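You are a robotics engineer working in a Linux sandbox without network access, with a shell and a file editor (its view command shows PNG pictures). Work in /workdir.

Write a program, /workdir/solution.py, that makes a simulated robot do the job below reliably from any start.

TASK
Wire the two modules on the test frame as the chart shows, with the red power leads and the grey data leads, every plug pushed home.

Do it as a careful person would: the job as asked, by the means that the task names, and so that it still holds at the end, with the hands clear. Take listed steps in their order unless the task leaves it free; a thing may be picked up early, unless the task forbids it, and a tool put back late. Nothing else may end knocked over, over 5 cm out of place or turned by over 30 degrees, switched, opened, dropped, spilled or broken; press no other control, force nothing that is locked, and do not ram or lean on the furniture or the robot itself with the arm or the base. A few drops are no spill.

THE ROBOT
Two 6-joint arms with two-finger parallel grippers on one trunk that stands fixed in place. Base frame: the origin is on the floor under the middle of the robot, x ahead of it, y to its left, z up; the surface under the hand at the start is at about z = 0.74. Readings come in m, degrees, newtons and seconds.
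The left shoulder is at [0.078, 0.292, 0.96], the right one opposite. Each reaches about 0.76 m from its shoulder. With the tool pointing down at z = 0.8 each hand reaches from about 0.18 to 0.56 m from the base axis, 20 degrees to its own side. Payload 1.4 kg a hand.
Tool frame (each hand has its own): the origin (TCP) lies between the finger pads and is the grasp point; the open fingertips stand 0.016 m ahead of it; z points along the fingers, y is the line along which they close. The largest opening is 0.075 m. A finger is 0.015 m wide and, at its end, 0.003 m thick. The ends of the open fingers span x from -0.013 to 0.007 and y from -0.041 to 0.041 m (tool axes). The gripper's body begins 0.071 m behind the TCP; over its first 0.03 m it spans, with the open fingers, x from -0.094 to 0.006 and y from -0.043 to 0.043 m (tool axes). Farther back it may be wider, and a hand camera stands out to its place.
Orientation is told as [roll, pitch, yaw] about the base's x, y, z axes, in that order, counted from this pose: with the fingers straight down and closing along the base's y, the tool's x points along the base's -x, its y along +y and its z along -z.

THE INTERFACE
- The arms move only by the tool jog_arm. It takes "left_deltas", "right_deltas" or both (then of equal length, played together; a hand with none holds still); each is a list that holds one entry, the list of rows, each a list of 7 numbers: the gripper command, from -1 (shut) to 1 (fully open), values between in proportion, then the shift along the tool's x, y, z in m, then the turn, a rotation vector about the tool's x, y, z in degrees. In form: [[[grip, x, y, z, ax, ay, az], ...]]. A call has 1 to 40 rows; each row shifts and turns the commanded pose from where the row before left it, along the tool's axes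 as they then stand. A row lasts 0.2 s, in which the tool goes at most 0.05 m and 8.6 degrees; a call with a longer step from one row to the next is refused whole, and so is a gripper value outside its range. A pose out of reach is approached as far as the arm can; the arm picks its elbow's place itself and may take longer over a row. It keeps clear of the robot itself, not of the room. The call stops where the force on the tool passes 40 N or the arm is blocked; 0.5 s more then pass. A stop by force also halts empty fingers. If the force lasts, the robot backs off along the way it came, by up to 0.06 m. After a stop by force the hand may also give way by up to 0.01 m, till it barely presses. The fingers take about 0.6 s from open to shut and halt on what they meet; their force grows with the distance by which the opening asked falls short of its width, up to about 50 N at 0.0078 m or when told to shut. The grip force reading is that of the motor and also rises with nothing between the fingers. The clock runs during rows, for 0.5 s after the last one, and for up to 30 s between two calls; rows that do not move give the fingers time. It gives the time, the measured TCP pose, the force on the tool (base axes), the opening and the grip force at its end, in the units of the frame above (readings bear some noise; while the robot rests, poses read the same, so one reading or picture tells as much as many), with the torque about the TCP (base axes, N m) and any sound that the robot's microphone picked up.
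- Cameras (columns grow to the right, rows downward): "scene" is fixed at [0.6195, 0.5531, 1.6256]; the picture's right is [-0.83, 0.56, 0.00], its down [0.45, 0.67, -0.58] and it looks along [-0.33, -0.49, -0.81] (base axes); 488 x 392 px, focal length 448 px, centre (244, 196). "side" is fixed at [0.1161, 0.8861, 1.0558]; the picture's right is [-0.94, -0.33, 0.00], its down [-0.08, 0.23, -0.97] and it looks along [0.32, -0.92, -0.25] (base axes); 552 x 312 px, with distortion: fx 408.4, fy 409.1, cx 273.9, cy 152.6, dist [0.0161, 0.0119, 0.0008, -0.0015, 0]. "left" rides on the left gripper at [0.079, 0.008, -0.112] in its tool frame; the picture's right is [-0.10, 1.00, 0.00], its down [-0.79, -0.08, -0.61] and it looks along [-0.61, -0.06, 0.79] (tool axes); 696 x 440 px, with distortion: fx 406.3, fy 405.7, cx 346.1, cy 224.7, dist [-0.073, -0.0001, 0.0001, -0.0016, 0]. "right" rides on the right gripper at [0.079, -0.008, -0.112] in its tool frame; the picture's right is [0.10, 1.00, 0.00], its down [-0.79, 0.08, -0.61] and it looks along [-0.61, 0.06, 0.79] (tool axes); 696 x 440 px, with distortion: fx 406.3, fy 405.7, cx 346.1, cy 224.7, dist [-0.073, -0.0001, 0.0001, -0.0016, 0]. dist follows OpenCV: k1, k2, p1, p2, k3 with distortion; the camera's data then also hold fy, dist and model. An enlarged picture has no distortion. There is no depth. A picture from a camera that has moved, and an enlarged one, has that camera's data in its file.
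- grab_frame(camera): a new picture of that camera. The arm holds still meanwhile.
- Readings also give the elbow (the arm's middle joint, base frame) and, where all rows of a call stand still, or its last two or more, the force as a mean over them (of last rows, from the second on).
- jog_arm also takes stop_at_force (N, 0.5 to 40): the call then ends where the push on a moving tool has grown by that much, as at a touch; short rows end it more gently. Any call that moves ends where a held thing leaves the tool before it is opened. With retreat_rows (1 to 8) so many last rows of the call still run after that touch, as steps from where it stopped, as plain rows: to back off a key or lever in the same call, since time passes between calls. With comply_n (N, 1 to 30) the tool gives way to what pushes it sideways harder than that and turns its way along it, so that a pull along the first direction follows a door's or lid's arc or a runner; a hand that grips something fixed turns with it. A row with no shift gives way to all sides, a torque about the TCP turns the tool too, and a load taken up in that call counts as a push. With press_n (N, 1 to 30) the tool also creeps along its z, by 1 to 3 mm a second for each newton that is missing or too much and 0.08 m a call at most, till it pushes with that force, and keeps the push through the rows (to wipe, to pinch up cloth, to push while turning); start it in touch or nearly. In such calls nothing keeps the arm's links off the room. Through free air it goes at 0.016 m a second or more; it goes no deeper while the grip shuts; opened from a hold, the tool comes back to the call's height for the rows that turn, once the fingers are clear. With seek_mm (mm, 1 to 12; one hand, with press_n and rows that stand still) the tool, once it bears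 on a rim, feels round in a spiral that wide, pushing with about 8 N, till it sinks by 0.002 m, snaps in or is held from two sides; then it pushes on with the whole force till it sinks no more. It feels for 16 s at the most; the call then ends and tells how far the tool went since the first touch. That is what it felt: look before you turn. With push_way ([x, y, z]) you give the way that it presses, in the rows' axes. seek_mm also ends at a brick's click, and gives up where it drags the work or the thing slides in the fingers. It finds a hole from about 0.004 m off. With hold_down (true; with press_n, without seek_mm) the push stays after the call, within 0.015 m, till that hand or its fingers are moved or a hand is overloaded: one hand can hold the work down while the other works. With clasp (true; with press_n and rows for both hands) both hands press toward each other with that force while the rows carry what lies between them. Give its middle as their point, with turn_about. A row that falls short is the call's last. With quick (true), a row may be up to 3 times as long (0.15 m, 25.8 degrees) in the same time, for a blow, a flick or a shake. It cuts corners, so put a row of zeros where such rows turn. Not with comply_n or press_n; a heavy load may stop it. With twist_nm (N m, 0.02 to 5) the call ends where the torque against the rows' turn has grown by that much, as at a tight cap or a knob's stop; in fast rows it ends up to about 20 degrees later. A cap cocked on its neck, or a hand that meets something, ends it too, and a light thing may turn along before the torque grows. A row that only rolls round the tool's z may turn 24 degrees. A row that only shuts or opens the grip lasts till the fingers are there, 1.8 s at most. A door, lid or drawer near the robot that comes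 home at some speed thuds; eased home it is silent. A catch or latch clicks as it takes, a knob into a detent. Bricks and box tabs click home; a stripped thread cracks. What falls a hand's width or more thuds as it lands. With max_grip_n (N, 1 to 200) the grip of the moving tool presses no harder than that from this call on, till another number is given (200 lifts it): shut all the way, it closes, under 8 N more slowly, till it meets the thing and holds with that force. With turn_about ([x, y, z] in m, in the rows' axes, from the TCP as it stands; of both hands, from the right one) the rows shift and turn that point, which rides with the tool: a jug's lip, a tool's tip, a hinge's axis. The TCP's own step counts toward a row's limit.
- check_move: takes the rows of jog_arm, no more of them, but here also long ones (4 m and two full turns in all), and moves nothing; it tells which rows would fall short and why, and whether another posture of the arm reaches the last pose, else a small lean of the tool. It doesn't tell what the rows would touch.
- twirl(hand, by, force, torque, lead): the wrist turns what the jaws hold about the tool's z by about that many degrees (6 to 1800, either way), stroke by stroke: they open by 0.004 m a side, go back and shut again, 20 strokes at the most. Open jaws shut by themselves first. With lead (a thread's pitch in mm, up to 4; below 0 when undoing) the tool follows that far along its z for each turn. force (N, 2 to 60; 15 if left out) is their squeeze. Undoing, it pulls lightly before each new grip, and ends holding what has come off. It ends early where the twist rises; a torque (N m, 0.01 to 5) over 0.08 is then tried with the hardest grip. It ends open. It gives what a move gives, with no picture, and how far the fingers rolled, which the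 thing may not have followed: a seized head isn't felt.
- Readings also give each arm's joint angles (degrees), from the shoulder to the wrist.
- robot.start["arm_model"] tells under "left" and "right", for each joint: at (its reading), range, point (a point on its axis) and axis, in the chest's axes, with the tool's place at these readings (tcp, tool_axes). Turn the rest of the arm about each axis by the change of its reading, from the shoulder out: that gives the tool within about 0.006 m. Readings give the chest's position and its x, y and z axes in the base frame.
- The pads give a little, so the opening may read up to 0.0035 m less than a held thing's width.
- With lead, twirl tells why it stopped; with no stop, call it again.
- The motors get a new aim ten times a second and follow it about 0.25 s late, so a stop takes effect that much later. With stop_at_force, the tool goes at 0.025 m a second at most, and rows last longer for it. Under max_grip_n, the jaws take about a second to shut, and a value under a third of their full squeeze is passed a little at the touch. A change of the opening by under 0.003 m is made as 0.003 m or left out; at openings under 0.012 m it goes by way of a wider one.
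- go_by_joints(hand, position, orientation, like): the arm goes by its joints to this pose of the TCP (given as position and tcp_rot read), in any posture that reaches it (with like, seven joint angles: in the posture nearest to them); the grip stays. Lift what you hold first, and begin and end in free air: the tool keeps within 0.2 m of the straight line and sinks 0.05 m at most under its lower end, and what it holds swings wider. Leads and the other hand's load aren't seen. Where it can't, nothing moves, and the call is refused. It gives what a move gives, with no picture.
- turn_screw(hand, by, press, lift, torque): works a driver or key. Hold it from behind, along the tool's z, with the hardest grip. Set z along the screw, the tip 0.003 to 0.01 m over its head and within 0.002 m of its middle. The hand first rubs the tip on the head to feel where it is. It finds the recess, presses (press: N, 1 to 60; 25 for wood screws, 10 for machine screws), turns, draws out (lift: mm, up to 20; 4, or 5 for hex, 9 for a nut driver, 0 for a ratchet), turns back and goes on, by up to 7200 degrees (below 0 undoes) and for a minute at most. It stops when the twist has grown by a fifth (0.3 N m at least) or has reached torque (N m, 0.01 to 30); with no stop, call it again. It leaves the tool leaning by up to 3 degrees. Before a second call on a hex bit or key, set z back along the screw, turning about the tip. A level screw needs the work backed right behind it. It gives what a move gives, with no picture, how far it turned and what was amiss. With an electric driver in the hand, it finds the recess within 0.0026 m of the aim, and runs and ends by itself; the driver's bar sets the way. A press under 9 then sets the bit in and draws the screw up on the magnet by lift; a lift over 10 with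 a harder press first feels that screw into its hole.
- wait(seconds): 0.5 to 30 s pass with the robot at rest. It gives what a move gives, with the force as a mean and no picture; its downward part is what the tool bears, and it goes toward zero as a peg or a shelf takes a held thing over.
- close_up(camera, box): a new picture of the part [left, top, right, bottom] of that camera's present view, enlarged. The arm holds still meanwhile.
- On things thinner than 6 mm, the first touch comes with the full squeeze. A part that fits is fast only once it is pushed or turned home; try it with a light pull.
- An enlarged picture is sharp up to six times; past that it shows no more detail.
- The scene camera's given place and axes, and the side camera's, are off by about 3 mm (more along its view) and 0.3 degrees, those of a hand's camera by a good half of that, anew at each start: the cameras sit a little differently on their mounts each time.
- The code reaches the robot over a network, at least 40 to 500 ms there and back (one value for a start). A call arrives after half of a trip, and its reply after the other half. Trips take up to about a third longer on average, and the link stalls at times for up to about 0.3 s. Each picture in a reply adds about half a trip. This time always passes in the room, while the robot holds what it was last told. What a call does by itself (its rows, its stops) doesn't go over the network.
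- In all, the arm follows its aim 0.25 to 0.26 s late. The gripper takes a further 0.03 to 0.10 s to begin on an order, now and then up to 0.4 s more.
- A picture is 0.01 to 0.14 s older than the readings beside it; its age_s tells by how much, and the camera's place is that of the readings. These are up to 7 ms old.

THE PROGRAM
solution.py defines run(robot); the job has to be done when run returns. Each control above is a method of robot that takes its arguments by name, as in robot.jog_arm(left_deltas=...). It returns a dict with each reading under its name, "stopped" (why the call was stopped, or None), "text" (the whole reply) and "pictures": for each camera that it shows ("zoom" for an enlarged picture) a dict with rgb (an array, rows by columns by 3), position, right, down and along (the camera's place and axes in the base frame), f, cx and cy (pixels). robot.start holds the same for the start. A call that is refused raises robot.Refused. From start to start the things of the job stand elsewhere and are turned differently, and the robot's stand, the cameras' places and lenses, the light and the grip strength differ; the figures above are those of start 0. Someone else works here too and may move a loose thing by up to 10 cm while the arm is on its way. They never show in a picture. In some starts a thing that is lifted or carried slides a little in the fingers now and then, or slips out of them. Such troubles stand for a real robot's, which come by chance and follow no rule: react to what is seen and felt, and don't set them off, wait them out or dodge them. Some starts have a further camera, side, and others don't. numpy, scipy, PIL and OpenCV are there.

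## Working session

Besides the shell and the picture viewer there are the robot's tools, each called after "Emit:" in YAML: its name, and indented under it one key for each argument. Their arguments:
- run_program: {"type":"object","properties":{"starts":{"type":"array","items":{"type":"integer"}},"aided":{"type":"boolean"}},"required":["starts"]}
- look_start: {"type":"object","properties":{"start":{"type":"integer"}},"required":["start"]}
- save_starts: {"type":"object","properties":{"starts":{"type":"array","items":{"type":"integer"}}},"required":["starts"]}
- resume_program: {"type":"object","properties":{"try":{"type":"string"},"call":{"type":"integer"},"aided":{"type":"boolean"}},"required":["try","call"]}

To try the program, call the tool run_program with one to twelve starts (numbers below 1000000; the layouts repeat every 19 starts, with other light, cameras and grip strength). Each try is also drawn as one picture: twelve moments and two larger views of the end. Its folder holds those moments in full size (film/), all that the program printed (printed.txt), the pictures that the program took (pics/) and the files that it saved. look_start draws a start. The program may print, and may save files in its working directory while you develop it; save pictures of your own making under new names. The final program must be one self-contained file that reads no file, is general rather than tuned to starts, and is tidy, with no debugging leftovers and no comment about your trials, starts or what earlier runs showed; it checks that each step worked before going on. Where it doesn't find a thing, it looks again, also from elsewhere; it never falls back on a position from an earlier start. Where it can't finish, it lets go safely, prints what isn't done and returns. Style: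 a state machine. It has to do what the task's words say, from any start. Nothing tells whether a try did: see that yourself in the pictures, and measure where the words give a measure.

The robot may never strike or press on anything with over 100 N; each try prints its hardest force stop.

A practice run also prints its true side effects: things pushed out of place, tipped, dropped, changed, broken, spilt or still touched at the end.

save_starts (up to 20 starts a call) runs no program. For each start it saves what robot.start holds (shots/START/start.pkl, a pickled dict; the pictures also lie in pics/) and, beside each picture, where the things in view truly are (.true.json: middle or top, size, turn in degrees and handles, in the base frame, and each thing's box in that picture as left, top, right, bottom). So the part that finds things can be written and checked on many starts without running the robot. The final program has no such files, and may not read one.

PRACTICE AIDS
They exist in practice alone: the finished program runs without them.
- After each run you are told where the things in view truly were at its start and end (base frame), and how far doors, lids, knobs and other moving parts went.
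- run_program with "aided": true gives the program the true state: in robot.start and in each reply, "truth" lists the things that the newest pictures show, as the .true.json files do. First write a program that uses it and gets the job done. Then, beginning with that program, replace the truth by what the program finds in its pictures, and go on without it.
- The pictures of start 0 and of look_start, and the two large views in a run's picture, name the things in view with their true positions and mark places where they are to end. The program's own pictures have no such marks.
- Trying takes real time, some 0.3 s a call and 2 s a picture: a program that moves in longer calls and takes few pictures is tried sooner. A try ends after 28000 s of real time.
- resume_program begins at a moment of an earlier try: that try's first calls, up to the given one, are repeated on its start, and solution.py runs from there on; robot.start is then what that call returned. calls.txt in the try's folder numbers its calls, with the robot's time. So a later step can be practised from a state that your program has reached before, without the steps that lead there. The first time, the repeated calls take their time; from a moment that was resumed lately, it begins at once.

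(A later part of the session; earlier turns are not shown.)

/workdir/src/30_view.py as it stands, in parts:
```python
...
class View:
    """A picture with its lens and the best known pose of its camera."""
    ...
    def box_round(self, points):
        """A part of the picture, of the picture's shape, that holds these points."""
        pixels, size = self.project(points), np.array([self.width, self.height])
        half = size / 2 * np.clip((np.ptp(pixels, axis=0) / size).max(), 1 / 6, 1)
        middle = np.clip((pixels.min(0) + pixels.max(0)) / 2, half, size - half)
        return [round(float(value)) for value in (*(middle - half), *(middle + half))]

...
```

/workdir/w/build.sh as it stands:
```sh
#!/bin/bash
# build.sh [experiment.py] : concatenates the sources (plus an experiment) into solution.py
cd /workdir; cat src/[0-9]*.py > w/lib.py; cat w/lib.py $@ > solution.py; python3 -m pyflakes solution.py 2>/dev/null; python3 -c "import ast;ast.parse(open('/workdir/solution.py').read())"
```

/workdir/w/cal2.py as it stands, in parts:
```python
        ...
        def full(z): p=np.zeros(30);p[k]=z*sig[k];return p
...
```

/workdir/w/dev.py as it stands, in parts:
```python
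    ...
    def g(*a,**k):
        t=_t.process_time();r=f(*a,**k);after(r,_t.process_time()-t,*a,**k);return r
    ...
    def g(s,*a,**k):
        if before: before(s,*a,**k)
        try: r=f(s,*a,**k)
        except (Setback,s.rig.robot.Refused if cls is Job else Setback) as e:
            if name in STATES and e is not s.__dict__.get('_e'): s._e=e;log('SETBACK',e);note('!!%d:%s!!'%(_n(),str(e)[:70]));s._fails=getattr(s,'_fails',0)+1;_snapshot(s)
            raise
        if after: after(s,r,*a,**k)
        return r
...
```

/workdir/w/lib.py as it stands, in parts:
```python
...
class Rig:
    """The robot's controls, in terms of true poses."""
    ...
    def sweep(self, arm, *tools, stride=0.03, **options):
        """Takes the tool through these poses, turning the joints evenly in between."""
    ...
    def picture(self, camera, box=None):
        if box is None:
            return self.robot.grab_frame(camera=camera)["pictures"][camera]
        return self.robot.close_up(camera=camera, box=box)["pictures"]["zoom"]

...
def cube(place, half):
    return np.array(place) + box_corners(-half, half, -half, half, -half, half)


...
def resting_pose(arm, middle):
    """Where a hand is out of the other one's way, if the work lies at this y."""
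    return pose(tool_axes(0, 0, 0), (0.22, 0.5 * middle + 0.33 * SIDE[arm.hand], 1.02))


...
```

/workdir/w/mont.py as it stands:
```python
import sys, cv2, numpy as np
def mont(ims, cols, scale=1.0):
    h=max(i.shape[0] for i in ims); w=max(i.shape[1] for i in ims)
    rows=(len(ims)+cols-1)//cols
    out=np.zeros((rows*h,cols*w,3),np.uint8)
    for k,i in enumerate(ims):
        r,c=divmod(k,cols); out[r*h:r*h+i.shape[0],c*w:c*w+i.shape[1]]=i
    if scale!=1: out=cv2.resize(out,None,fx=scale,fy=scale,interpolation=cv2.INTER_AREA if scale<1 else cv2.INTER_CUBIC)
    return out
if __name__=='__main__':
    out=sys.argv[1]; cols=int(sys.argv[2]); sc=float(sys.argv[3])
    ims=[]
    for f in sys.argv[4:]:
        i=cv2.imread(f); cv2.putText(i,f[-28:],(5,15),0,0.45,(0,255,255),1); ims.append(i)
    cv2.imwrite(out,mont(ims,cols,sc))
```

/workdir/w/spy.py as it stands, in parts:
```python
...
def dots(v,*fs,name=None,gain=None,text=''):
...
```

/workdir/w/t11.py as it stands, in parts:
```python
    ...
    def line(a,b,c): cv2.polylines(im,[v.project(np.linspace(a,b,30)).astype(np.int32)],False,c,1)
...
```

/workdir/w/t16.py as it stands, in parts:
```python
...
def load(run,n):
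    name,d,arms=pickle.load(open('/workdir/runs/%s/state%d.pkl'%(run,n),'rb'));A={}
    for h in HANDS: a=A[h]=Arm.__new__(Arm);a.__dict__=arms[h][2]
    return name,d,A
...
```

Emit:
run_program:
  starts: [1,3,7,8,9,16,17,18]
  aided: true

```text
start 1: the program ran to its end; ended at 563 s after 358 calls; force stops 0; side effects: none; picture: runs/048_start1/film.png
truly, at the start (base frame, m): red power lead middle [0.401, 0.383, 0.744]; power plug middle [0.306, 0.449, 0.746], turned -116.0 degrees; power plug middle [0.288, 0.411, 0.746], turned -113.0 degrees; red power lead middle [0.427, 0.318, 0.744]; power plug middle [0.315, 0.286, 0.746], turned -66.0 degrees; power plug middle [0.334, 0.25, 0.746], turned -62.0 degrees; grey data lead middle [0.308, -0.136, 0.745]; data plug middle [0.212, -0.069, 0.746], turned -95.0 degrees; data plug middle [0.208, -0.111, 0.746], turned -95.0 degrees; grey data lead middle [0.311, -0.211, 0.743]; data plug middle [0.215, -0.254, 0.746], turned -55.0 degrees; wiring chart middle [0.66, 0.105, 0.873], turned -79.0 degrees; relay middle [0.305, 0.545, 0.752], turned -89.0 degrees; hub board middle [0.385, 0.625, 0.75], turned -87.0 degrees; power supply middle [0.475, 0.625, 0.755], turned -87.0 degrees
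truly, at the end (base frame, m): red power lead middle [0.393, 0.11, 0.781]; power plug middle [0.368, 0.215, 0.756], turned -147.0 degrees; power plug middle [0.344, 0.212, 0.757], turned -154.0 degrees; red power lead middle [0.405, 0.022, 0.785]; power plug middle [0.422, -0.042, 0.789], turned 91.0 degrees; power plug middle [0.322, 0.067, 0.793], turned -91.0 degrees; grey data lead middle [0.422, -0.085, 0.813]; data plug middle [0.323, -0.081, 0.787], turned -90.0 degrees; data plug middle [0.422, 0.006, 0.789], turned -89.0 degrees; grey data lead middle [0.312, -0.237, 0.743]; data plug middle [0.194, -0.219, 0.746], turned -69.0 degrees; data plug middle [0.214, -0.254, 0.746], turned -62.0 degrees; relay middle [0.305, 0.545, 0.752], turned -89.0 degrees; hub board middle [0.385, 0.625, 0.75], turned -87.0 degrees
All leads are plugged in.

start 3: the program ran to its end; ended at 630 s after 481 calls; force stops 0; side effects: none; picture: runs/048_start3/film.png
truly, at the start (base frame, m): red power lead middle [0.33, 0.305, 0.743]; power plug middle [0.219, 0.343, 0.746], turned -102.0 degrees; power plug middle [0.215, 0.301, 0.746], turned -97.0 degrees; red power lead middle [0.293, 0.18, 0.743]; power plug middle [0.18, 0.186, 0.746], turned -84.0 degrees; power plug middle [0.18, 0.141, 0.746], turned -74.0 degrees; grey data lead middle [0.453, -0.263, 0.743]; data plug middle [0.338, -0.245, 0.746], turned -89.0 degrees; data plug middle [0.339, -0.287, 0.746], turned -89.0 degrees; grey data lead middle [0.48, -0.396, 0.743]; data plug middle [0.364, -0.398, 0.746], turned -79.0 degrees; data plug middle [0.373, -0.439, 0.746], turned -79.0 degrees; wiring chart middle [0.692, -0.092, 0.873], turned -98.0 degrees
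truly, at the end (base frame, m): red power lead middle [0.33, 0.305, 0.743]; power plug middle [0.219, 0.343, 0.746], turned -102.0 degrees; power plug middle [0.215, 0.301, 0.746], turned -97.0 degrees; red power lead middle [0.293, 0.18, 0.743]; power plug middle [0.18, 0.186, 0.746], turned -84.0 degrees; power plug middle [0.18, 0.141, 0.746], turned -74.0 degrees; grey data lead middle [0.453, -0.263, 0.743]; data plug middle [0.338, -0.245, 0.746], turned -89.0 degrees; data plug middle [0.339, -0.287, 0.746], turned -89.0 degrees; grey data lead middle [0.48, -0.396, 0.743]; data plug middle [0.364, -0.398, 0.746], turned -79.0 degrees; data plug middle [0.373, -0.439, 0.746], turned -79.0 degrees; relay middle [0.305, 0.495, 0.752], turned -89.0 degrees; fuse middle [0.225, 0.545, 0.752], turned -87.0 degrees; receiver card middle [0.305, 0.57, 0.749], turned -94.0 degrees; fuse middle [0.225, 0.6, 0.752], turned -91.0 degrees
Setback: the plug isn't where it was seen
Setback: the hand doesn't get to its place
Setback: the plug isn't where it was seen
Setback: the plug isn't where it was seen
Setback: the hand doesn't get to its place
Setback: the plug isn't where it was seen
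Setback: the plug isn't where it was seen

start 7: the program ran to its end; ended at 582 s after 388 calls; force stops 0; side effects: none; picture: runs/048_start7/film.png
truly, at the start (base frame, m): red power lead middle [0.422, 0.229, 0.743]; power plug middle [0.321, 0.285, 0.746], turned -109.0 degrees; power plug middle [0.307, 0.246, 0.746], turned -109.0 degrees; red power lead middle [0.345, 0.158, 0.743]; power plug middle [0.229, 0.152, 0.746], turned -77.0 degrees; power plug middle [0.239, 0.111, 0.746], turned -77.0 degrees; grey data lead middle [0.392, -0.334, 0.743]; data plug middle [0.277, -0.325, 0.746], turned -84.0 degrees; data plug middle [0.281, -0.366, 0.746], turned -84.0 degrees; grey data lead middle [0.299, -0.431, 0.743]; data plug middle [0.196, -0.377, 0.746], turned -107.0 degrees; data plug middle [0.184, -0.417, 0.746], turned -107.0 degrees; wiring chart middle [0.665, -0.112, 0.873], turned -87.0 degrees; relay middle [0.305, 0.395, 0.752], turned -89.0 degrees
truly, at the end (base frame, m): red power lead middle [0.422, 0.229, 0.743]; power plug middle [0.321, 0.285, 0.746], turned -109.0 degrees; power plug middle [0.307, 0.246, 0.746], turned -109.0 degrees; red power lead middle [0.417, -0.111, 0.806]; power plug middle [0.422, -0.192, 0.789], turned -89.0 degrees; power plug middle [0.322, -0.083, 0.793], turned -90.0 degrees; grey data lead middle [0.423, -0.165, 0.831]; data plug middle [0.322, -0.231, 0.787], turned -90.0 degrees; data plug middle [0.422, -0.144, 0.789], turned -91.0 degrees; grey data lead middle [0.299, -0.431, 0.743]; data plug middle [0.196, -0.377, 0.746], turned -107.0 degrees; data plug middle [0.184, -0.417, 0.746], turned -107.0 degrees; relay middle [0.305, 0.395, 0.752], turned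 -89.0 degrees; fuse middle [0.225, 0.445, 0.752], turned -87.0 degrees; receiver card middle [0.305, 0.47, 0.749], turned -94.0 degrees; fuse middle [0.225, 0.5, 0.752], turned -91.0 degrees
All leads are plugged in.

start 8: the program ran to its end; ended at 755 s after 434 calls; force stops 1, the hardest at 43 N; side effects: none; picture: runs/048_start8/film.png
truly, at the start (base frame, m): red power lead middle [0.364, 0.458, 0.743]; power plug middle [0.257, 0.413, 0.746], turned -57.0 degrees; power plug middle [0.281, 0.378, 0.746], turned -57.0 degrees; red power lead middle [0.308, 0.26, 0.743]; power plug middle [0.192, 0.256, 0.746], turned -78.0 degrees; power plug middle [0.201, 0.215, 0.746], turned -78.0 degrees; grey data lead middle [0.306, -0.192, 0.743]; data plug middle [0.189, -0.187, 0.746], turned -106.0 degrees; grey data lead middle [0.423, -0.313, 0.743]; data plug middle [0.329, -0.244, 0.746], turned -116.0 degrees; data plug middle [0.311, -0.282, 0.746], turned -116.0 degrees; wiring chart middle [0.673, 0.108, 0.873], turned -98.0 degrees; relay middle [0.305, 0.545, 0.752], turned -89.0 degrees
truly, at the end (base frame, m): red power lead middle [0.421, 0.037, 0.81]; power plug middle [0.422, -0.042, 0.789], turned -88.0 degrees; power plug middle [0.322, 0.067, 0.793], turned -90.0 degrees; red power lead middle [0.308, 0.26, 0.743]; power plug middle [0.192, 0.256, 0.746], turned -78.0 degrees; power plug middle [0.201, 0.215, 0.746], turned -78.0 degrees; grey data lead middle [0.401, 0.005, 0.812]; data plug middle [0.322, -0.081, 0.787], turned -89.0 degrees; data plug middle [0.421, 0.006, 0.789], turned -90.0 degrees; grey data lead middle [0.423, -0.313, 0.743]; data plug middle [0.329, -0.244, 0.746], turned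 -116.0 degrees; data plug middle [0.311, -0.282, 0.746], turned -116.0 degrees; relay middle [0.305, 0.545, 0.752], turned -89.0 degrees; fuse middle [0.225, 0.595, 0.752], turned -87.0 degrees; hub board middle [0.385, 0.625, 0.75], turned -87.0 degrees
Setback: the plug isn't where it was seen
Setback: the plug isn't where it was seen
All leads are plugged in.

start 9: the program ran to its end; ended at 544 s after 366 calls; force stops 0; side effects: none; picture: runs/048_start9/film.png
truly, at the start (base frame, m): red power lead middle [0.353, 0.358, 0.743]; power plug middle [0.239, 0.335, 0.746], turned -68.0 degrees; power plug middle [0.255, 0.296, 0.746], turned -68.0 degrees; red power lead middle [0.283, 0.173, 0.745]; power plug middle [0.218, 0.141, 0.746], turned -111.0 degrees; power plug middle [0.203, 0.101, 0.746], turned -111.0 degrees; grey data lead middle [0.363, -0.203, 0.743]; data plug middle [0.244, -0.204, 0.746], turned -65.0 degrees; data plug middle [0.262, -0.242, 0.746], turned -65.0 degrees; grey data lead middle [0.481, -0.403, 0.743]; data plug middle [0.383, -0.341, 0.746], turned -112.0 degrees; data plug middle [0.368, -0.38, 0.746], turned -112.0 degrees; wiring chart middle [0.676, 0.027, 0.873], turned -84.0 degrees
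truly, at the end (base frame, m): red power lead middle [0.418, -0.012, 0.812]; power plug middle [0.422, -0.092, 0.789], turned -89.0 degrees; power plug middle [0.322, 0.017, 0.793], turned -90.0 degrees; red power lead middle [0.283, 0.173, 0.745]; power plug middle [0.218, 0.141, 0.746], turned -111.0 degrees; power plug middle [0.203, 0.101, 0.746], turned -111.0 degrees; grey data lead middle [0.423, -0.124, 0.835]; data plug middle [0.322, -0.131, 0.787], turned -89.0 degrees; data plug middle [0.422, -0.044, 0.789], turned -90.0 degrees; grey data lead middle [0.481, -0.403, 0.743]; data plug middle [0.383, -0.341, 0.746], turned -112.0 degrees; data plug middle [0.368, -0.38, 0.746], turned -112.0 degrees; hub board middle [0.385, 0.575, 0.75], turned -87.0 degrees; power supply middle [0.475, 0.575, 0.755], turned -87.0 degrees
Setback: the plug isn't where it was seen
Setback: the plug isn't where it was seen
All leads are plugged in.

start 16: the program ran to its end; ended at 639 s after 454 calls; force stops 0; side effects: none; picture: runs/048_start16/film.png
truly, at the start (base frame, m): red power lead middle [0.36, 0.154, 0.743]; power plug middle [0.262, 0.217, 0.746], turned -113.0 degrees; power plug middle [0.246, 0.178, 0.746], turned -113.0 degrees; red power lead middle [0.341, 0.09, 0.745]; power plug middle [0.24, 0.049, 0.746], turned -69.0 degrees; power plug middle [0.255, 0.01, 0.746], turned -69.0 degrees; grey data lead middle [0.383, -0.34, 0.743]; data plug middle [0.271, -0.31, 0.746], turned -95.0 degrees; data plug middle [0.268, -0.352, 0.746], turned -95.0 degrees; grey data lead middle [0.431, -0.473, 0.743]; data plug middle [0.317, -0.452, 0.746], turned -90.0 degrees; data plug middle [0.317, -0.494, 0.746], turned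 -90.0 degrees; relay middle [0.355, 0.395, 0.752], turned -89.0 degrees; wiring chart middle [0.695, 0.027, 0.873], turned -83.0 degrees
truly, at the end (base frame, m): red power lead middle [0.361, 0.159, 0.743]; power plug middle [0.262, 0.217, 0.746], turned -112.0 degrees; power plug middle [0.246, 0.178, 0.746], turned -112.0 degrees; red power lead middle [0.465, -0.114, 0.802]; power plug middle [0.472, -0.192, 0.789], turned -89.0 degrees; power plug middle [0.372, -0.083, 0.793], turned -90.0 degrees; grey data lead middle [0.442, -0.134, 0.815]; data plug middle [0.372, -0.231, 0.787], turned -90.0 degrees; data plug middle [0.472, -0.144, 0.789], turned -90.0 degrees; grey data lead middle [0.431, -0.473, 0.743]; data plug middle [0.317, -0.452, 0.746], turned -90.0 degrees; data plug middle [0.317, -0.494, 0.746], turned -90.0 degrees; relay middle [0.355, 0.395, 0.752], turned -89.0 degrees; hub board middle [0.435, 0.475, 0.75], turned -87.0 degrees
All leads are plugged in.

start 17: the program ran to its end; ended at 501 s after 353 calls; force stops 0; side effects: none; picture: runs/048_start17/film.png
truly, at the start (base frame, m): red power lead middle [0.332, 0.441, 0.743]; power plug middle [0.217, 0.424, 0.746], turned -72.0 degrees; power plug middle [0.23, 0.385, 0.746], turned -72.0 degrees; red power lead middle [0.477, 0.259, 0.743]; power plug middle [0.378, 0.303, 0.746], turned -116.0 degrees; power plug middle [0.36, 0.266, 0.746], turned -116.0 degrees; grey data lead middle [0.435, -0.172, 0.743]; data plug middle [0.32, -0.188, 0.746], turned -72.0 degrees; data plug middle [0.333, -0.228, 0.746], turned -72.0 degrees; grey data lead middle [0.322, -0.321, 0.743]; data plug middle [0.233, -0.246, 0.746], turned -120.0 degrees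; data plug middle [0.212, -0.283, 0.746], turned -120.0 degrees; wiring chart middle [0.671, 0.094, 0.873], turned -85.0 degrees
truly, at the end (base frame, m): red power lead middle [0.332, 0.441, 0.743]; power plug middle [0.217, 0.424, 0.746], turned -72.0 degrees; power plug middle [0.23, 0.385, 0.746], turned -72.0 degrees; red power lead middle [0.414, 0.031, 0.808]; power plug middle [0.422, -0.042, 0.789], turned -89.0 degrees; power plug middle [0.322, 0.067, 0.793], turned -90.0 degrees; grey data lead middle [0.381, 0.02, 0.832]; data plug middle [0.322, -0.081, 0.787], turned -89.0 degrees; data plug middle [0.422, 0.006, 0.789], turned -91.0 degrees; grey data lead middle [0.322, -0.321, 0.743]; data plug middle [0.233, -0.246, 0.746], turned -120.0 degrees; data plug middle [0.212, -0.283, 0.746], turned -120.0 degrees; relay middle [0.305, 0.545, 0.752], turned -89.0 degrees; fuse middle [0.225, 0.595, 0.752], turned -87.0 degrees; hub board middle [0.385, 0.625, 0.75], turned -87.0 degrees
All leads are plugged in.

start 18: the program ran to its end; ended at 614 s after 411 calls; force stops 1, the hardest at 40 N; side effects: none; picture: runs/048_start18/film.png
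truly, at the start (base frame, m): red power lead middle [0.518, 0.297, 0.743]; power plug middle [0.414, 0.347, 0.746], turned -105.0 degrees; power plug middle [0.403, 0.307, 0.746], turned -105.0 degrees; red power lead middle [0.424, 0.128, 0.744]; power plug middle [0.318, 0.109, 0.746], turned -84.0 degrees; power plug middle [0.322, 0.067, 0.746], turned -84.0 degrees; grey data lead middle [0.439, -0.258, 0.743]; data plug middle [0.325, -0.228, 0.746], turned -89.0 degrees; data plug middle [0.326, -0.27, 0.746], turned -89.0 degrees; grey data lead middle [0.512, -0.433, 0.743]; data plug middle [0.397, -0.413, 0.746], turned -89.0 degrees; data plug middle [0.398, -0.455, 0.746], turned -89.0 degrees; relay middle [0.405, 0.445, 0.752], turned -89.0 degrees
truly, at the end (base frame, m): red power lead middle [0.518, 0.297, 0.743]; power plug middle [0.414, 0.347, 0.746], turned -105.0 degrees; power plug middle [0.403, 0.307, 0.746], turned -105.0 degrees; red power lead middle [0.526, -0.059, 0.804]; power plug middle [0.522, -0.142, 0.789], turned -90.0 degrees; power plug middle [0.422, -0.033, 0.793], turned -90.0 degrees; grey data lead middle [0.521, -0.177, 0.818]; data plug middle [0.422, -0.181, 0.787], turned -89.0 degrees; data plug middle [0.523, -0.094, 0.789], turned -90.0 degrees; grey data lead middle [0.512, -0.433, 0.743]; data plug middle [0.397, -0.413, 0.746], turned -89.0 degrees; data plug middle [0.398, -0.455, 0.746], turned -89.0 degrees; fuse middle [0.325, 0.495, 0.752], turned -87.0 degrees; relay middle [0.405, 0.445, 0.752], turned -89.0 degrees; fuse middle [0.325, 0.55, 0.752], turned -91.0 degrees; receiver card middle [0.405, 0.52, 0.749], turned -94.0 degrees
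Setback: stopped in row 6 (left hand): the force on the tool passed its limit at 40 N (the readings are from after the stop); the commanded pose is now the measured one
All leads are plugged in.
```

```bash
cd /workdir; w/s 048 | cut -c1-700
```

```text
== 048_start1 
32 S p(12,210,h28,t-3,r-0)q0l30 H64(3,18) pv49 pr65 H19(-6,21) f8.2|8 (0.1,-0.3) t-0.9,-0.4,3.7|4 * F-0.2|0 OK:A 
95 S p(-86,247,h-16,t1,r90)q3l15 H63(1,20) pv115 pr130 H11(-6,17) f8.7|8 (-0.9,-0.4) t0.3,0.3,5.8|5 * F-0.1|0 OK:green 5 V 
162 G <pop> pr168 H18(-3,12) f8.2|8 (0.3,-0.4) t-1.2,0.4,1.6|2 * F-0.1|0 OK:C 
192 S d(-110,-108,h-5,t7,r2)q0l20 H76(6,14) pv223 pr241 H19(-5,18) f7.5|8 (-0.3,-0.1) t-0.7,0.1,3.8|4 * F0.2|0 OK:Y 
269 S d(-77,-159,h0,t4,r-0)q9l99 slide288 d(-85,-203,h7,t2,r-0)q0l10 H80(9,13) pv304 pr323 H25(-4,18) f8.6|9 (0.2,-0.1) t-2.1,0.8,5.6|7 * F-1.3|0 OK:green IN 
347 V green 5 V=0.6|0 Y=1.3|0 green IN=0.6|0 C=0.6|0 finish356 END357 
== 048_start16 
32 S p(-117,119,h21,t-3,r0)q0l5 H86(9,13) pv54 pr73 H21(-4,21) f8.7|8 (-0.5,0.5) t-0.7,0.3,4.5|5 * F-0.3|0 OK:A 
97 S p(-69,172,h2,t-2,r13)q9l99 slide114 p(-80,195,h1,t-2,r17)q0l25 H76(9,15) pv130 pr148 H25(0,21) f8.4|9 (-0.3,0.2) t0.1,0.4,7.0|8 F7.0|8 (1.3,0.2) t0.1,-1.2,7.2|8 (1.6,0.8) t0.6,-0.4,7.1|8 F7.1|8 (-0.4,1.0) t-3.3,0.1,6.7|7 * F-0.5|0 OK:C 
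227 G <pop> pr234 H21(-4,11) f8.0|8 (0.4,-0.1) t-1.0,0.3,6.5|7 * F-0.2|0 OK:green 5 V 
260 G <pop> pr266 H19(-3,11) f7.6|8 (0.4,0.3) t-0.9,0.4,4.0|4 * F-0.1|0 OK:C 
294 S d(-99,-200,h-5,t3,r0)q0l20 H71(8,15) pv325 pr343 H23(-5,17) f8.4|8 (0.8,-0.5) t0.3,-0.4,7.7|8 (-0.1,-0.2) t-1.1,0.1,4.5|5 * F0.1|0 OK:Y 
384 S d(-33,-221,h17,t12,r-179)q2l30 H65(6,16) pv399 pr415 H28(-6,18) f7.4|8 (-0.6,-0.1) t-0.9,0.0,2.9|3 * F0.2|0 OK:green IN 
443 V green 5 V=0.4|0 Y=0.3|0 green IN=0.0|0 C=0.8|0 finish452 END453 
== 048_start17 
32 S p(38,226,h-26,t-2,r0)q0l10 H80(8,14) pv52 pr71 H13(-3,21) f7.7|8 (-0.1,-1.4) t-0.1,-1.5,7.8|8 (-0.3,0.4) t-0.7,0.3,4.8|5 * F-0.1|0 OK:A 
112 S p(37,259,h-71,t23,r-0)q0l30 H55(3,18) pv130 pr145 H17(-4,21) f8.4|8 (0.5,-0.4) t0.8,-0.0,7.7|8 (-0.8,0.2) t-1.0,0.2,4.3|5 * F-0.3|0 OK:green 5 V 
184 G <pop> pr190 H19(-2,12) f8.4|8 (-0.1,0.3) t-0.7,0.0,6.4|7 * F-0.1|0 OK:C 
214 S d(0,-229,h18,t2,r0)q0l15 H74(7,15) pv236 pr253 H19(-5,18) f7.3|8 (0.1,0.0) t-0.9,0.2,6.3|6 * F-0.1|0 OK:Y 
279 S d(6,-262,h44,t7,r1)q0l25 H70(6,15) pv299 pr316 H23(-6,18) f8.5|9 (-0.3,-0.4) t-1.1,0.0,5.8|7 * F-0.6|0 OK:green IN 
342 V green 5 V=0.5|0 Y=0.4|0 green IN=-0.1|0 C=0.5|0 finish351 END352 
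== 048_start18 
35 S p(-99,127,h7,t-3,r0)q0l-5 H95(11,10) pv56 pr76 H26(-3,23) f8.4|8 (-0.7,0.4) t-0.8,0.2,4.0|4 * F-0.6|0 OK:A 
102 S p(-68,172,h1,t-3,r2)q9l99 slide110 !!115:stopped in row 6 (left hand): the force on the tool passed its limit a!! 
118 S p(-68,177,h2,t-3,r8)q9l99 slide126 p(-80,200,h-1,t-3,r7)q0l15 H82(8,15) pv142 pr160 H23(-4,23) f7.9|8 (0.5,-0.5) t-0.5,0.1,6.4|7 * F-0.3|0 OK:C 
184 G <pop> pr191 H27(1,13) f8.7|8 (0.1,0.0) t0.7,-0.4,7.4|8 (0.6,0.3) t-1.6,0.2,4.3|5 * F-0.4|0 OK:green 5 V 
232 G <pop> pr239 H18(-3,12) f8.7|8 (-0.3,0.2) t-1.4,0.3,6.2|7 * F-0.4|0 OK:C 
269 S d(-96,-168,h2,t1,r-0)q0l5 H80(9,14) pv290 pr309 H19(-4,19) f7.3|8 (0.3,-0.0) t-1.0,0.2,6.4|7 * F-0.2|0 OK:Y 
333 S d(-30,-198,h19,t8,r0)q0l15 H102(13,11) pv348 pr369 H16(-1,18) f8.3|8 (0.3,0.5) t0.5,0.4,7.5|8 (0.5,-0.4) t-0.4,-0.1,1.6|2 * F-0.2|0 OK:green IN 
400 V green 5 V=0.4|0 Y=0.6|0 green IN=0.9|0 C=0.7|0 finish409 END410 
== 048_start3 
32 S p(-142,195,h6,t-1,r-0)q0l15 !!88:the plug isn't where it was seen!! 
92 S !!144:the hand doesn't get to its place!! 
148 S !!200:the plug isn't where it was seen!! 
204 S p(-141,194,h6,t-0,r-0)q0l15 !!259:the plug isn't where it was seen!! 
263 S !!315:the hand doesn't get to its place!! 
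319 S !!372:the plug isn't where it was seen!! 
376 S p(-141,195,h6,t-1,r-0)q0l10 !!431:the plug isn't where it was seen!! 
435 S LIMIT END481 
== 048_start7 
32 S p(-83,221,h13,t2,r-0)q0l35 H55(3,18) pv54 pr69 H17(-4,20) f8.6|8 (0.4,0.5) t0.4,1.1,7.6|8 (-0.1,-0.1) * t0.4,0.0,0.8|1 OK:A 
99 S p(-35,231,h-21,t6,r13)q0l30 H67(7,17) pv114 pr130 H13(-1,20) f9.2|8 (0.5,0.1) t0.7,0.5,7.6|8 (-0.2,-0.4) t0.6,0.2,4.9|5 * F-1.0|0 OK:C 
163 G <pop> pr170 H18(-3,11) f7.9|8 (0.4,0.4) t0.3,-0.1,7.6|8 (-1.3,0.1) t-2.3,0.1,4.4|5 * F0.1|0 OK:green 5 V 
203 G <pop> pr210 H17(-3,12) f8.1|8 (0.6,0.1) t-0.6,-0.2,6.3|6 * F-0.2|0 OK:C 
240 S d(-45,-215,h6,t2,r0)q0l15 H78(7,15) pv262 pr280 H19(-6,17) f7.2|8 (0.7,-0.1) t-0.2,-0.2,3.6|4 * F-0.2|0 OK:Y 
312 S d(-41,-250,h25,t5,r1)q0l35 H59(6,16) pv332 pr347 H24(-4,18) f8.2|8 (-0.8,0.2) t-1.3,0.3,2.0|2 * F-0.1|0 OK:green IN 
377 V green 5 V=0.8|0 Y=0.7|0 green IN=0.8|0 C=0.3|0 finish386 END387 
== 048_start8 
32 S p(-121,175,h13,t1,r-1)q0l10 !!49:the plug isn't where it was seen!! 
53 S !!67:the plug isn't where it was seen!! 
71 S p(-41,338,h33,t-3,r-0)q0l20 H69(7,17) pv92 pr108 H19(-3,21) f8.2|8 (-0.5,0.4) t-1.7,-0.1,7.4|8 (1.0,0.4) t-0.2,-0.3,7.5|8 (-0.2,0.8) t-0.7,0.6,7.3|8 (0.6,0.1) t1.3,0.3,7.7|8 (1.2,0.1) t0.8,-0.1,7.7|8 pr165 H25(-3,20) f8.4|8 (-0.1,0.4) t-0.3,0.1,2.2|3 * F-0.3|0 OK:A 
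188 S p(-0,290,h-48,t6,r0)q0l30 H64(5,18) pv208 pr224 H18(-4,21) f8.3|8 (0.7,-0.3) t0.7,0.0,7.7|8 (-2.1,-2.0) t-1.3,-0.3,6.4|7 * F-0.3|0 OK:green 5 V 
265 G <pop> pr271 H18(-3,11) f8.2|8 (-0.5,0.2) t-1.2,0.5,1.9|2 * F-0.2|0 OK:C 
299 S d(-120,-186,h-16,t9,r1)q0l35 H62(4,17) pv319 pr335 H16(-5,18) f7.7|8 (0.5,-0.5) t-0.8,0.3,4.5|5 * F-0.0|0 OK:Y 
361 S d(-29,-205,h12,t21,r-2)q0l40 H61(6,17) pv376 pr391 H30(-5,19) f8.2|8 (1.0,-0.1) t0.5,0.1,5.5|6 * F-0.3|0 OK:green IN 
423 V green 5 V=0.3|0 Y=0.3|0 green IN=-0.3|0 C=0.7|0 finish432 END433 
== 048_start9 
32 S p(-120,111,h-21,t-1,r-1)q0l5 !!48:the plug isn't where it was seen!! 
52 S !!65:the plug isn't where it was seen!! 
69 S p(-67,306,h22,t-3,r-0)q0l30 H56(4,18) pv89 pr104 H22(-4,22) f8.2|8 (-0.4,-0.4) t-0.1,0.6,3.7|4 * F-0.1|0 OK:A 
134 S p(-15,278,h-40,t9,r0)q0l35 H55(4,17) pv153 pr167 H26(-3,22) f8.3|8 (-0.5,-0.4) t-0.6,-0.2,6.4|7 * F-0.6|0 OK:green 5 V 
199 G <pop> pr205 H19(-2,12) f8.4|8 (0.1,0.4) t-0.9,0.4,4.5|5 * F-0.2|0 OK:C 
233 S d(-77,-193,h25,t2,r0)q0l5 H85(10,12) pv250 pr269 H14(-2,18) f8.0|8 (-0.3,0.1) t-1.0,0.3,4.2|5 * F-0.4|0 OK:Y 
295 S d(-44,-220,h31,t1,r1)q0l-5 H97(12,10) pv310 pr331 H19(-3,18) f7.8|8 (0.4,-0.2) t-0.7,0.1,5.7|6 * F-0.2|0 OK:green IN 
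355 V green 5 V=0.1|0 Y=0.7|0 green IN=0.2|0 C=0.4|0 finish364 END365 
```

```bash
cd /workdir && ls runs/048_start1/v*s.jpg | tr '\n' ' '; python3 w/mont.py w/a.png 3 0.95 $(ls runs/048_start1/v*s.jpg | head -3) $(ls runs/048_start1/v*s.jpg | tail -1) runs/048_start1/v034.jpg runs/048_start1/v097.jpg
```

```text
runs/048_start1/v040s.jpg runs/048_start1/v106s.jpg runs/048_start1/v214s.jpg runs/048_start1/v286s.jpg runs/048_start1/v358s.jpg [ WARN:0@0.028] global loadsave.cpp:275 findDecoder imread_('runs/048_start1/v034.jpg'): can't open/read file: check file path/integrity
Traceback (most recent call last):
  File "/workdir/w/mont.py", line 15, in <module>
    cv2.imwrite(out,mont(ims,cols,sc))
                    ~~~~^^^^^^^^^^^^^
  File "/workdir/w/mont.py", line 3, in mont
    h=max(i.shape[0] for i in ims); w=max(i.shape[1] for i in ims)
  File "/workdir/w/mont.py", line 3, in <genexpr>
    h=max(i.shape[0] for i in ims); w=max(i.shape[1] for i in ims)
          ^^^^^^^
AttributeError: 'NoneType' object has no attribute 'shape'
```

View /workdir/w/a.png

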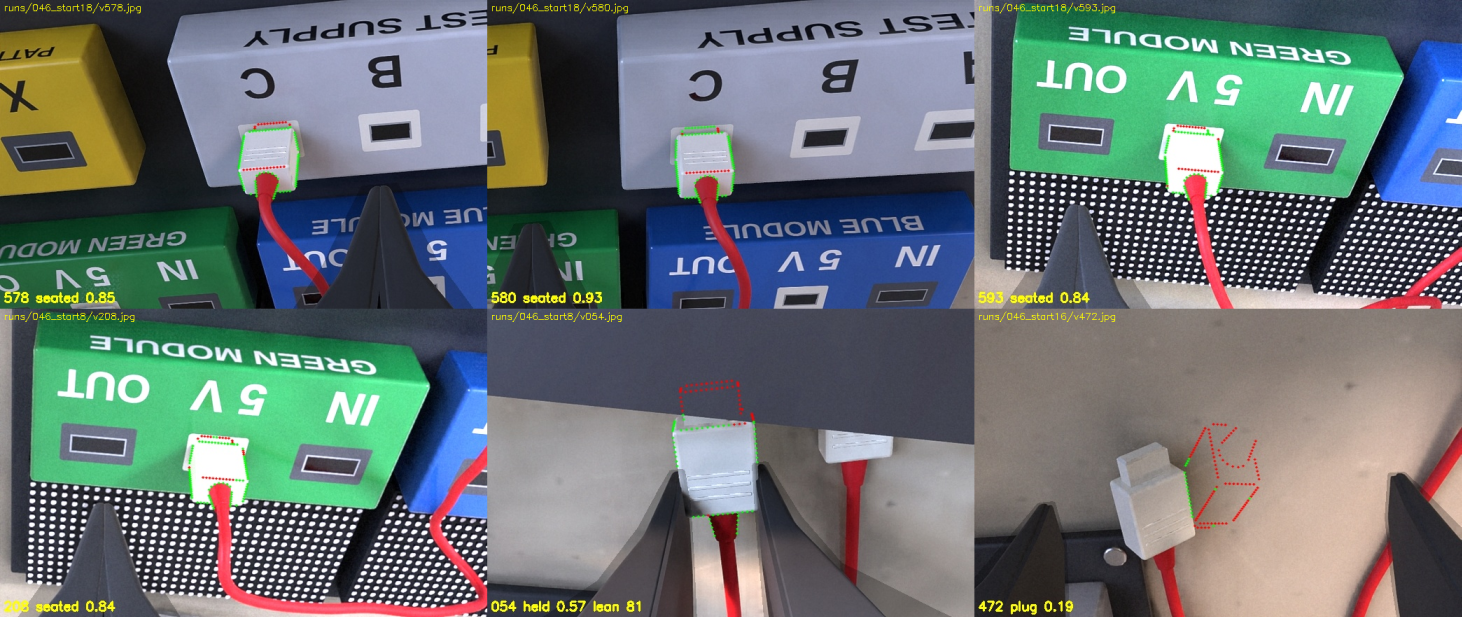

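```bash
cd /workdir && cat w/mont.py; cat > w/m <<'E'
#!/bin/bash
# m cols scale files... : montage of the files that exist
cd /workdir; c=$1; s=$2; shift 2; rm -f w/a.png; python3 w/mont.py w/a.png $c $s $(for f in "$@"; do [ -f $f ] && echo $f; done)
E
chmod +x w/m; R=runs/048_start1; w/m 3 1 $R/v040s.jpg $R/v106s.jpg $R/v214s.jpg $R/v358s.jpg $R/v033.jpg $R/v096.jpg $R/v097.jpg; ls $R/v03[3-9]* $R/v09[5-9]* | tr '\n' ' '
```

```text
import sys, cv2, numpy as np
def mont(ims, cols, scale=1.0):
    h=max(i.shape[0] for i in ims); w=max(i.shape[1] for i in ims)
    rows=(len(ims)+cols-1)//cols
    out=np.zeros((rows*h,cols*w,3),np.uint8)
    for k,i in enumerate(ims):
        r,c=divmod(k,cols); out[r*h:r*h+i.shape[0],c*w:c*w+i.shape[1]]=i
    if scale!=1: out=cv2.resize(out,None,fx=scale,fy=scale,interpolation=cv2.INTER_AREA if scale<1 else cv2.INTER_CUBIC)
    return out
if __name__=='__main__':
    out=sys.argv[1]; cols=int(sys.argv[2]); sc=float(sys.argv[3])
    ims=[]
    for f in sys.argv[4:]:
        i=cv2.imread(f); cv2.putText(i,f[-28:],(5,15),0,0.45,(0,255,255),1); ims.append(i)
    cv2.imwrite(out,mont(ims,cols,sc))
runs/048_start1/v035.jpg runs/048_start1/v036.jpg runs/048_start1/v037.jpg runs/048_start1/v038.jpg runs/048_start1/v039.jpg runs/048_start1/v097.jpg runs/048_start1/v098.jpg runs/048_start1/v099.jpg 
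```

```bash
cd /workdir && R=runs/048_start1; w/m 3 0.8 $R/v040s.jpg $R/v106s.jpg $R/v358s.jpg $R/v035.jpg $R/v097.jpg $R/film/03*.png; ls $R/film | tr '\n' ' '
```

```text
00_0s.png 01_26s.png 02_58s.png 03_82s.png 04_108s.png 05_138s.png 06_188s.png 07_235s.png 08_292s.png 09_365s.png 10_453s.png 11_563s.png 
```

View /workdir/w/a.png

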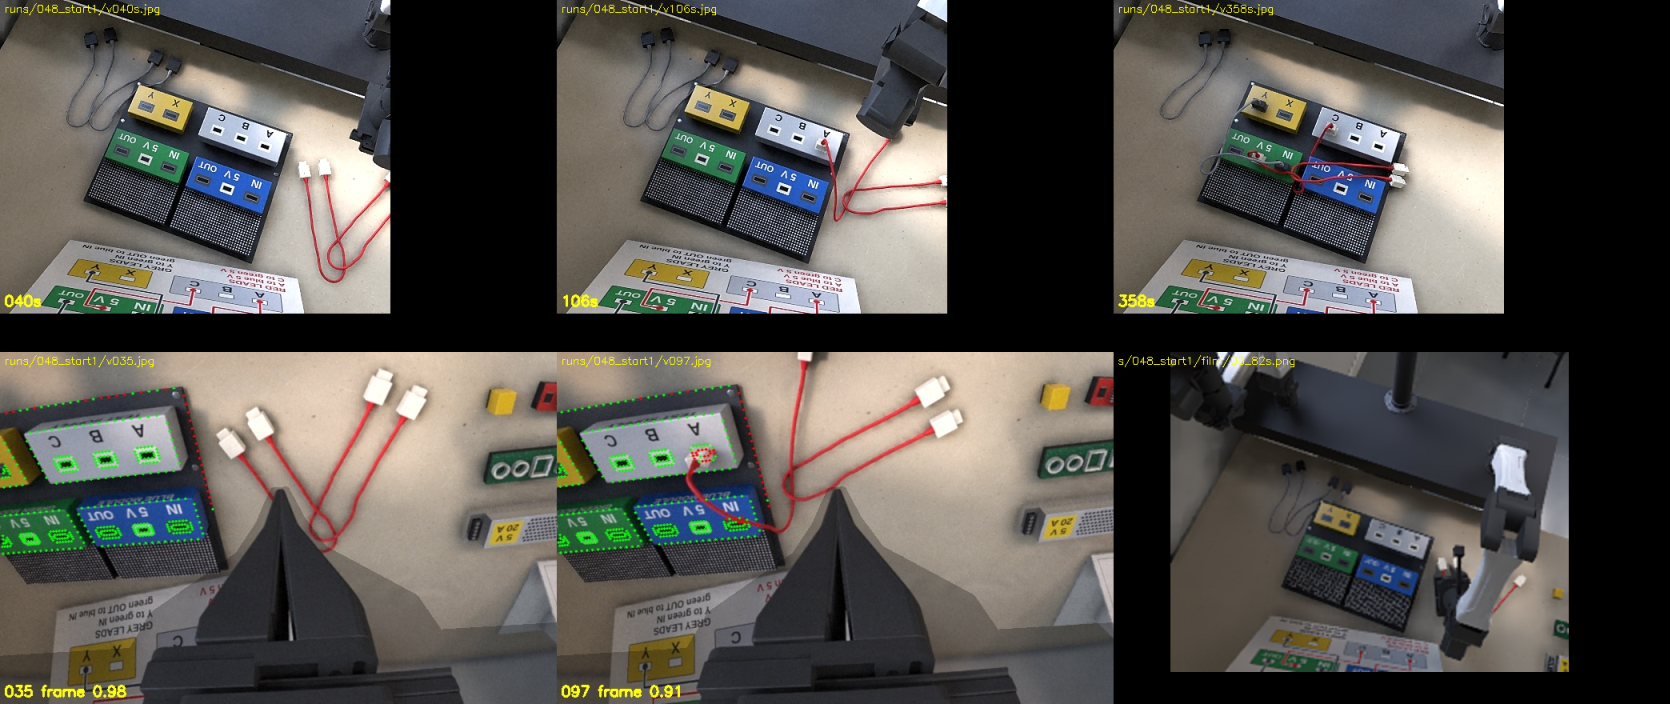

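```bash
cd /workdir && cat > w/cr.py <<'E'
import json,glob,numpy as np,cv2
ims=[]
FR={0:(.372,.04)}
for k in range(19):
    T={};Ld={}
    for f in glob.glob(f'/workdir/shots/{k}/pics/*.true.json'):
        d=json.load(open(f))
        for t in (d if isinstance(d,list) else d.get('things',d)):
            if 'plug' in t['name']: T[tuple(t['centre'])]=t
            if 'lead' in t['name']: Ld[tuple(t['centre'])]=t
    im=np.full((150,340,3),255,np.uint8);g=lambda p:(int(170+p[1]*330),int((p[0]-.15)*330))
    for c,t in T.items():
        h=np.radians(t['yaw']+90);d=np.array([np.cos(h),np.sin(h)]);c=np.array(c[:2])
        col=(0,0,255) if t['name'][0]=='p' else (90,90,90)
        cv2.line(im,g(c),g(c+d*.185),col,1,cv2.LINE_AA);cv2.circle(im,g(c),3,col,-1)
    for c in Ld: cv2.putText(im,'%d'%(c[2]*1e3-740),g(c),0,.35,(255,0,0))
    cv2.putText(im,str(k),(160,20),0,.6,(0,0,0));cv2.rectangle(im,(0,0),(339,149),(0,0,0));ims.append(im)
ims.append(im*0)
cv2.imwrite('/workdir/w/a.png',np.vstack([np.hstack(ims[i:i+4]) for i in range(0,20,4)]))
E
python3 w/cr.py
```

```text
(no output)
```

View /workdir/w/a.png

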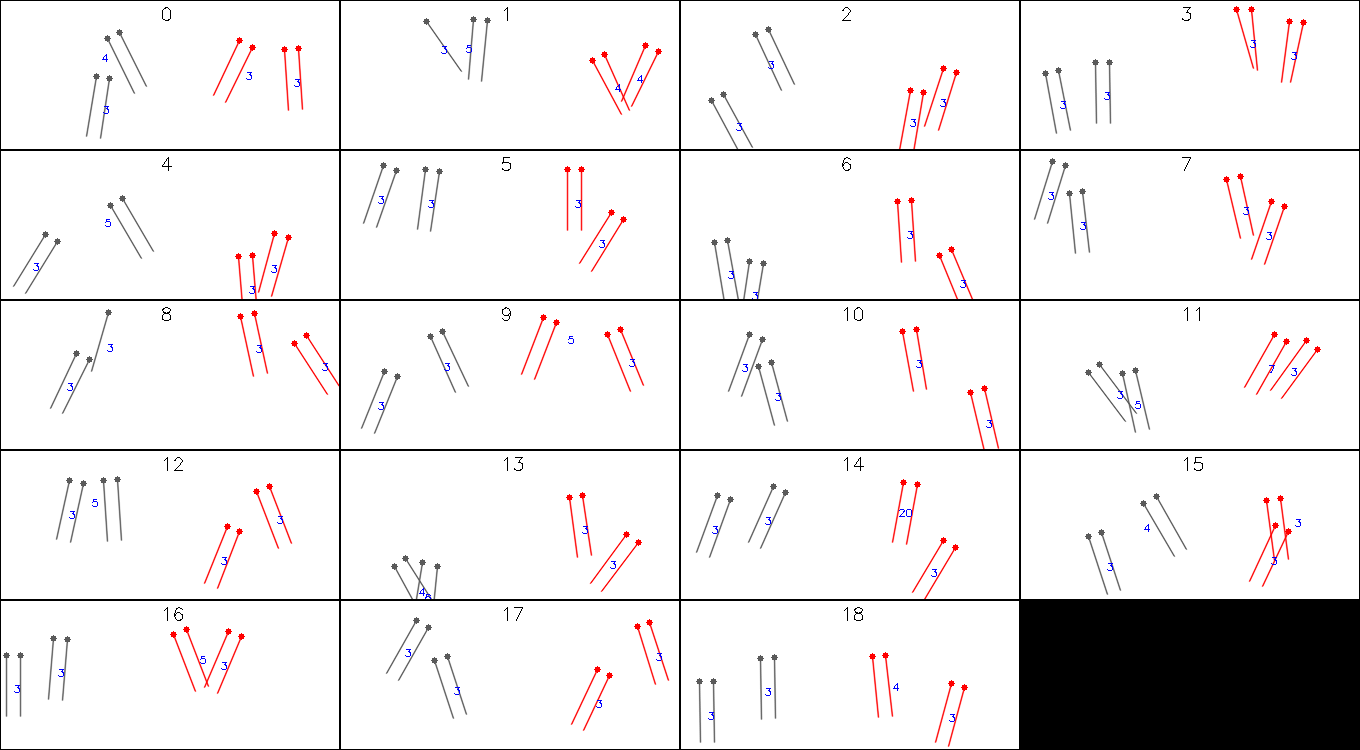

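```bash
cd /workdir && cat > w/x3.py <<'E'
def run(robot):
    import os;k=int(os.getcwd().split('_start')[1].split('/')[0])%19
    p={1:(.47,.335),11:(.49,-.2),13:(.61,-.255),15:(.4,.27),16:(.41,.11)}[k]
    rig=Rig(robot)
    for a in rig.arms.values(): rig.sweep(a,resting_pose(a,0),stride=.04)
    v=View(robot.start['pictures']['scene']);v=View(rig.picture('scene',v.box_round(cube((*p,.743),20))));dots(v,name='x')
E
w/build.sh w/spy.py w/x3.py
```

```text
(no output)
```

Emit:
run_program:
  starts: [1,20,39]
  aided: true

```text
start 1: the program ran to its end; ended at 5 s after 3 calls; force stops 0; side effects: none; picture: runs/049_start1/film.png
truly, at the start (base frame, m): red power lead middle [0.401, 0.383, 0.744]; power plug middle [0.306, 0.449, 0.746], turned -116.0 degrees; power plug middle [0.288, 0.411, 0.746], turned -113.0 degrees; red power lead middle [0.427, 0.318, 0.744]; power plug middle [0.315, 0.286, 0.746], turned -66.0 degrees; power plug middle [0.334, 0.25, 0.746], turned -62.0 degrees; grey data lead middle [0.308, -0.136, 0.745]; data plug middle [0.212, -0.069, 0.746], turned -95.0 degrees; data plug middle [0.208, -0.111, 0.746], turned -95.0 degrees; grey data lead middle [0.311, -0.211, 0.743]; data plug middle [0.215, -0.254, 0.746], turned -55.0 degrees; wiring chart middle [0.66, 0.105, 0.873], turned -79.0 degrees; relay middle [0.305, 0.545, 0.752], turned -89.0 degrees; hub board middle [0.385, 0.625, 0.75], turned -87.0 degrees; power supply middle [0.475, 0.625, 0.755], turned -87.0 degrees
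truly, at the end (base frame, m): red power lead middle [0.401, 0.383, 0.744]; power plug middle [0.306, 0.449, 0.746], turned -116.0 degrees; power plug middle [0.288, 0.411, 0.746], turned -113.0 degrees; red power lead middle [0.427, 0.318, 0.744]; power plug middle [0.315, 0.286, 0.746], turned -66.0 degrees; power plug middle [0.334, 0.25, 0.746], turned -62.0 degrees; grey data lead middle [0.308, -0.136, 0.745]; data plug middle [0.212, -0.069, 0.746], turned -95.0 degrees; data plug middle [0.208, -0.111, 0.746], turned -95.0 degrees; grey data lead middle [0.311, -0.211, 0.743]; data plug middle [0.192, -0.219, 0.746], turned -55.0 degrees; data plug middle [0.215, -0.254, 0.746], turned -55.0 degrees; relay middle [0.305, 0.545, 0.752], turned -89.0 degrees; hub board middle [0.385, 0.625, 0.75], turned -87.0 degrees

start 20: the program ran to its end; ended at 5 s after 3 calls; force stops 0; side effects: none; picture: runs/049_start20/film.png
truly, at the start (base frame, m): red power lead middle [0.401, 0.383, 0.744]; power plug middle [0.306, 0.448, 0.746], turned -116.0 degrees; power plug middle [0.288, 0.411, 0.746], turned -113.0 degrees; red power lead middle [0.427, 0.318, 0.744]; power plug middle [0.316, 0.286, 0.746], turned -66.0 degrees; power plug middle [0.334, 0.25, 0.746], turned -62.0 degrees; grey data lead middle [0.308, -0.137, 0.745]; data plug middle [0.212, -0.069, 0.746], turned -95.0 degrees; data plug middle [0.208, -0.111, 0.746], turned -95.0 degrees; grey data lead middle [0.31, -0.211, 0.743]; data plug middle [0.192, -0.219, 0.746], turned -55.0 degrees; data plug middle [0.215, -0.254, 0.746], turned -55.0 degrees; wiring chart middle [0.66, 0.105, 0.873], turned -79.0 degrees
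truly, at the end (base frame, m): red power lead middle [0.401, 0.383, 0.744]; power plug middle [0.306, 0.448, 0.746], turned -116.0 degrees; power plug middle [0.288, 0.411, 0.746], turned -113.0 degrees; red power lead middle [0.427, 0.318, 0.744]; power plug middle [0.316, 0.286, 0.746], turned -66.0 degrees; power plug middle [0.334, 0.25, 0.746], turned -62.0 degrees; grey data lead middle [0.308, -0.137, 0.745]; data plug middle [0.212, -0.069, 0.746], turned -95.0 degrees; data plug middle [0.208, -0.111, 0.746], turned -95.0 degrees; grey data lead middle [0.31, -0.211, 0.743]; data plug middle [0.192, -0.219, 0.746], turned -55.0 degrees; data plug middle [0.215, -0.254, 0.746], turned -55.0 degrees; relay middle [0.305, 0.545, 0.752], turned -89.0 degrees; receiver card middle [0.305, 0.62, 0.749], turned -94.0 degrees; hub board middle [0.385, 0.625, 0.75], turned -87.0 degrees

start 39: the program ran to its end; ended at 4 s after 3 calls; force stops 0; side effects: none; picture: runs/049_start39/film.png
truly, at the start (base frame, m): red power lead middle [0.401, 0.383, 0.744]; power plug middle [0.306, 0.449, 0.746], turned -116.0 degrees; power plug middle [0.288, 0.411, 0.746], turned -113.0 degrees; red power lead middle [0.427, 0.318, 0.744]; power plug middle [0.315, 0.286, 0.746], turned -66.0 degrees; power plug middle [0.334, 0.25, 0.746], turned -62.0 degrees; grey data lead middle [0.308, -0.136, 0.745]; data plug middle [0.212, -0.069, 0.746], turned -95.0 degrees; data plug middle [0.208, -0.111, 0.746], turned -95.0 degrees; grey data lead middle [0.311, -0.211, 0.743]; data plug middle [0.215, -0.254, 0.746], turned -55.0 degrees; wiring chart middle [0.66, 0.105, 0.873], turned -79.0 degrees; relay middle [0.305, 0.545, 0.752],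 turned -89.0 degrees
truly, at the end (base frame, m): red power lead middle [0.401, 0.383, 0.744]; power plug middle [0.306, 0.449, 0.746], turned -116.0 degrees; power plug middle [0.288, 0.411, 0.746], turned -113.0 degrees; red power lead middle [0.427, 0.318, 0.744]; power plug middle [0.315, 0.286, 0.746], turned -66.0 degrees; power plug middle [0.334, 0.25, 0.746], turned -62.0 degrees; grey data lead middle [0.308, -0.136, 0.745]; data plug middle [0.212, -0.069, 0.746], turned -95.0 degrees; data plug middle [0.208, -0.111, 0.746], turned -95.0 degrees; grey data lead middle [0.311, -0.211, 0.743]; data plug middle [0.192, -0.219, 0.746], turned -55.0 degrees; data plug middle [0.215, -0.254, 0.746], turned -55.0 degrees; relay middle [0.305, 0.545, 0.752], turned -89.0 degrees; fuse middle [0.225, 0.595, 0.752], turned -87.0 degrees; hub board middle [0.385, 0.625, 0.75], turned -87.0 degrees
```

```bash
cd /workdir && w/m 3 1.1 runs/049_start*/vx.jpg
```

```text
(no output)
```

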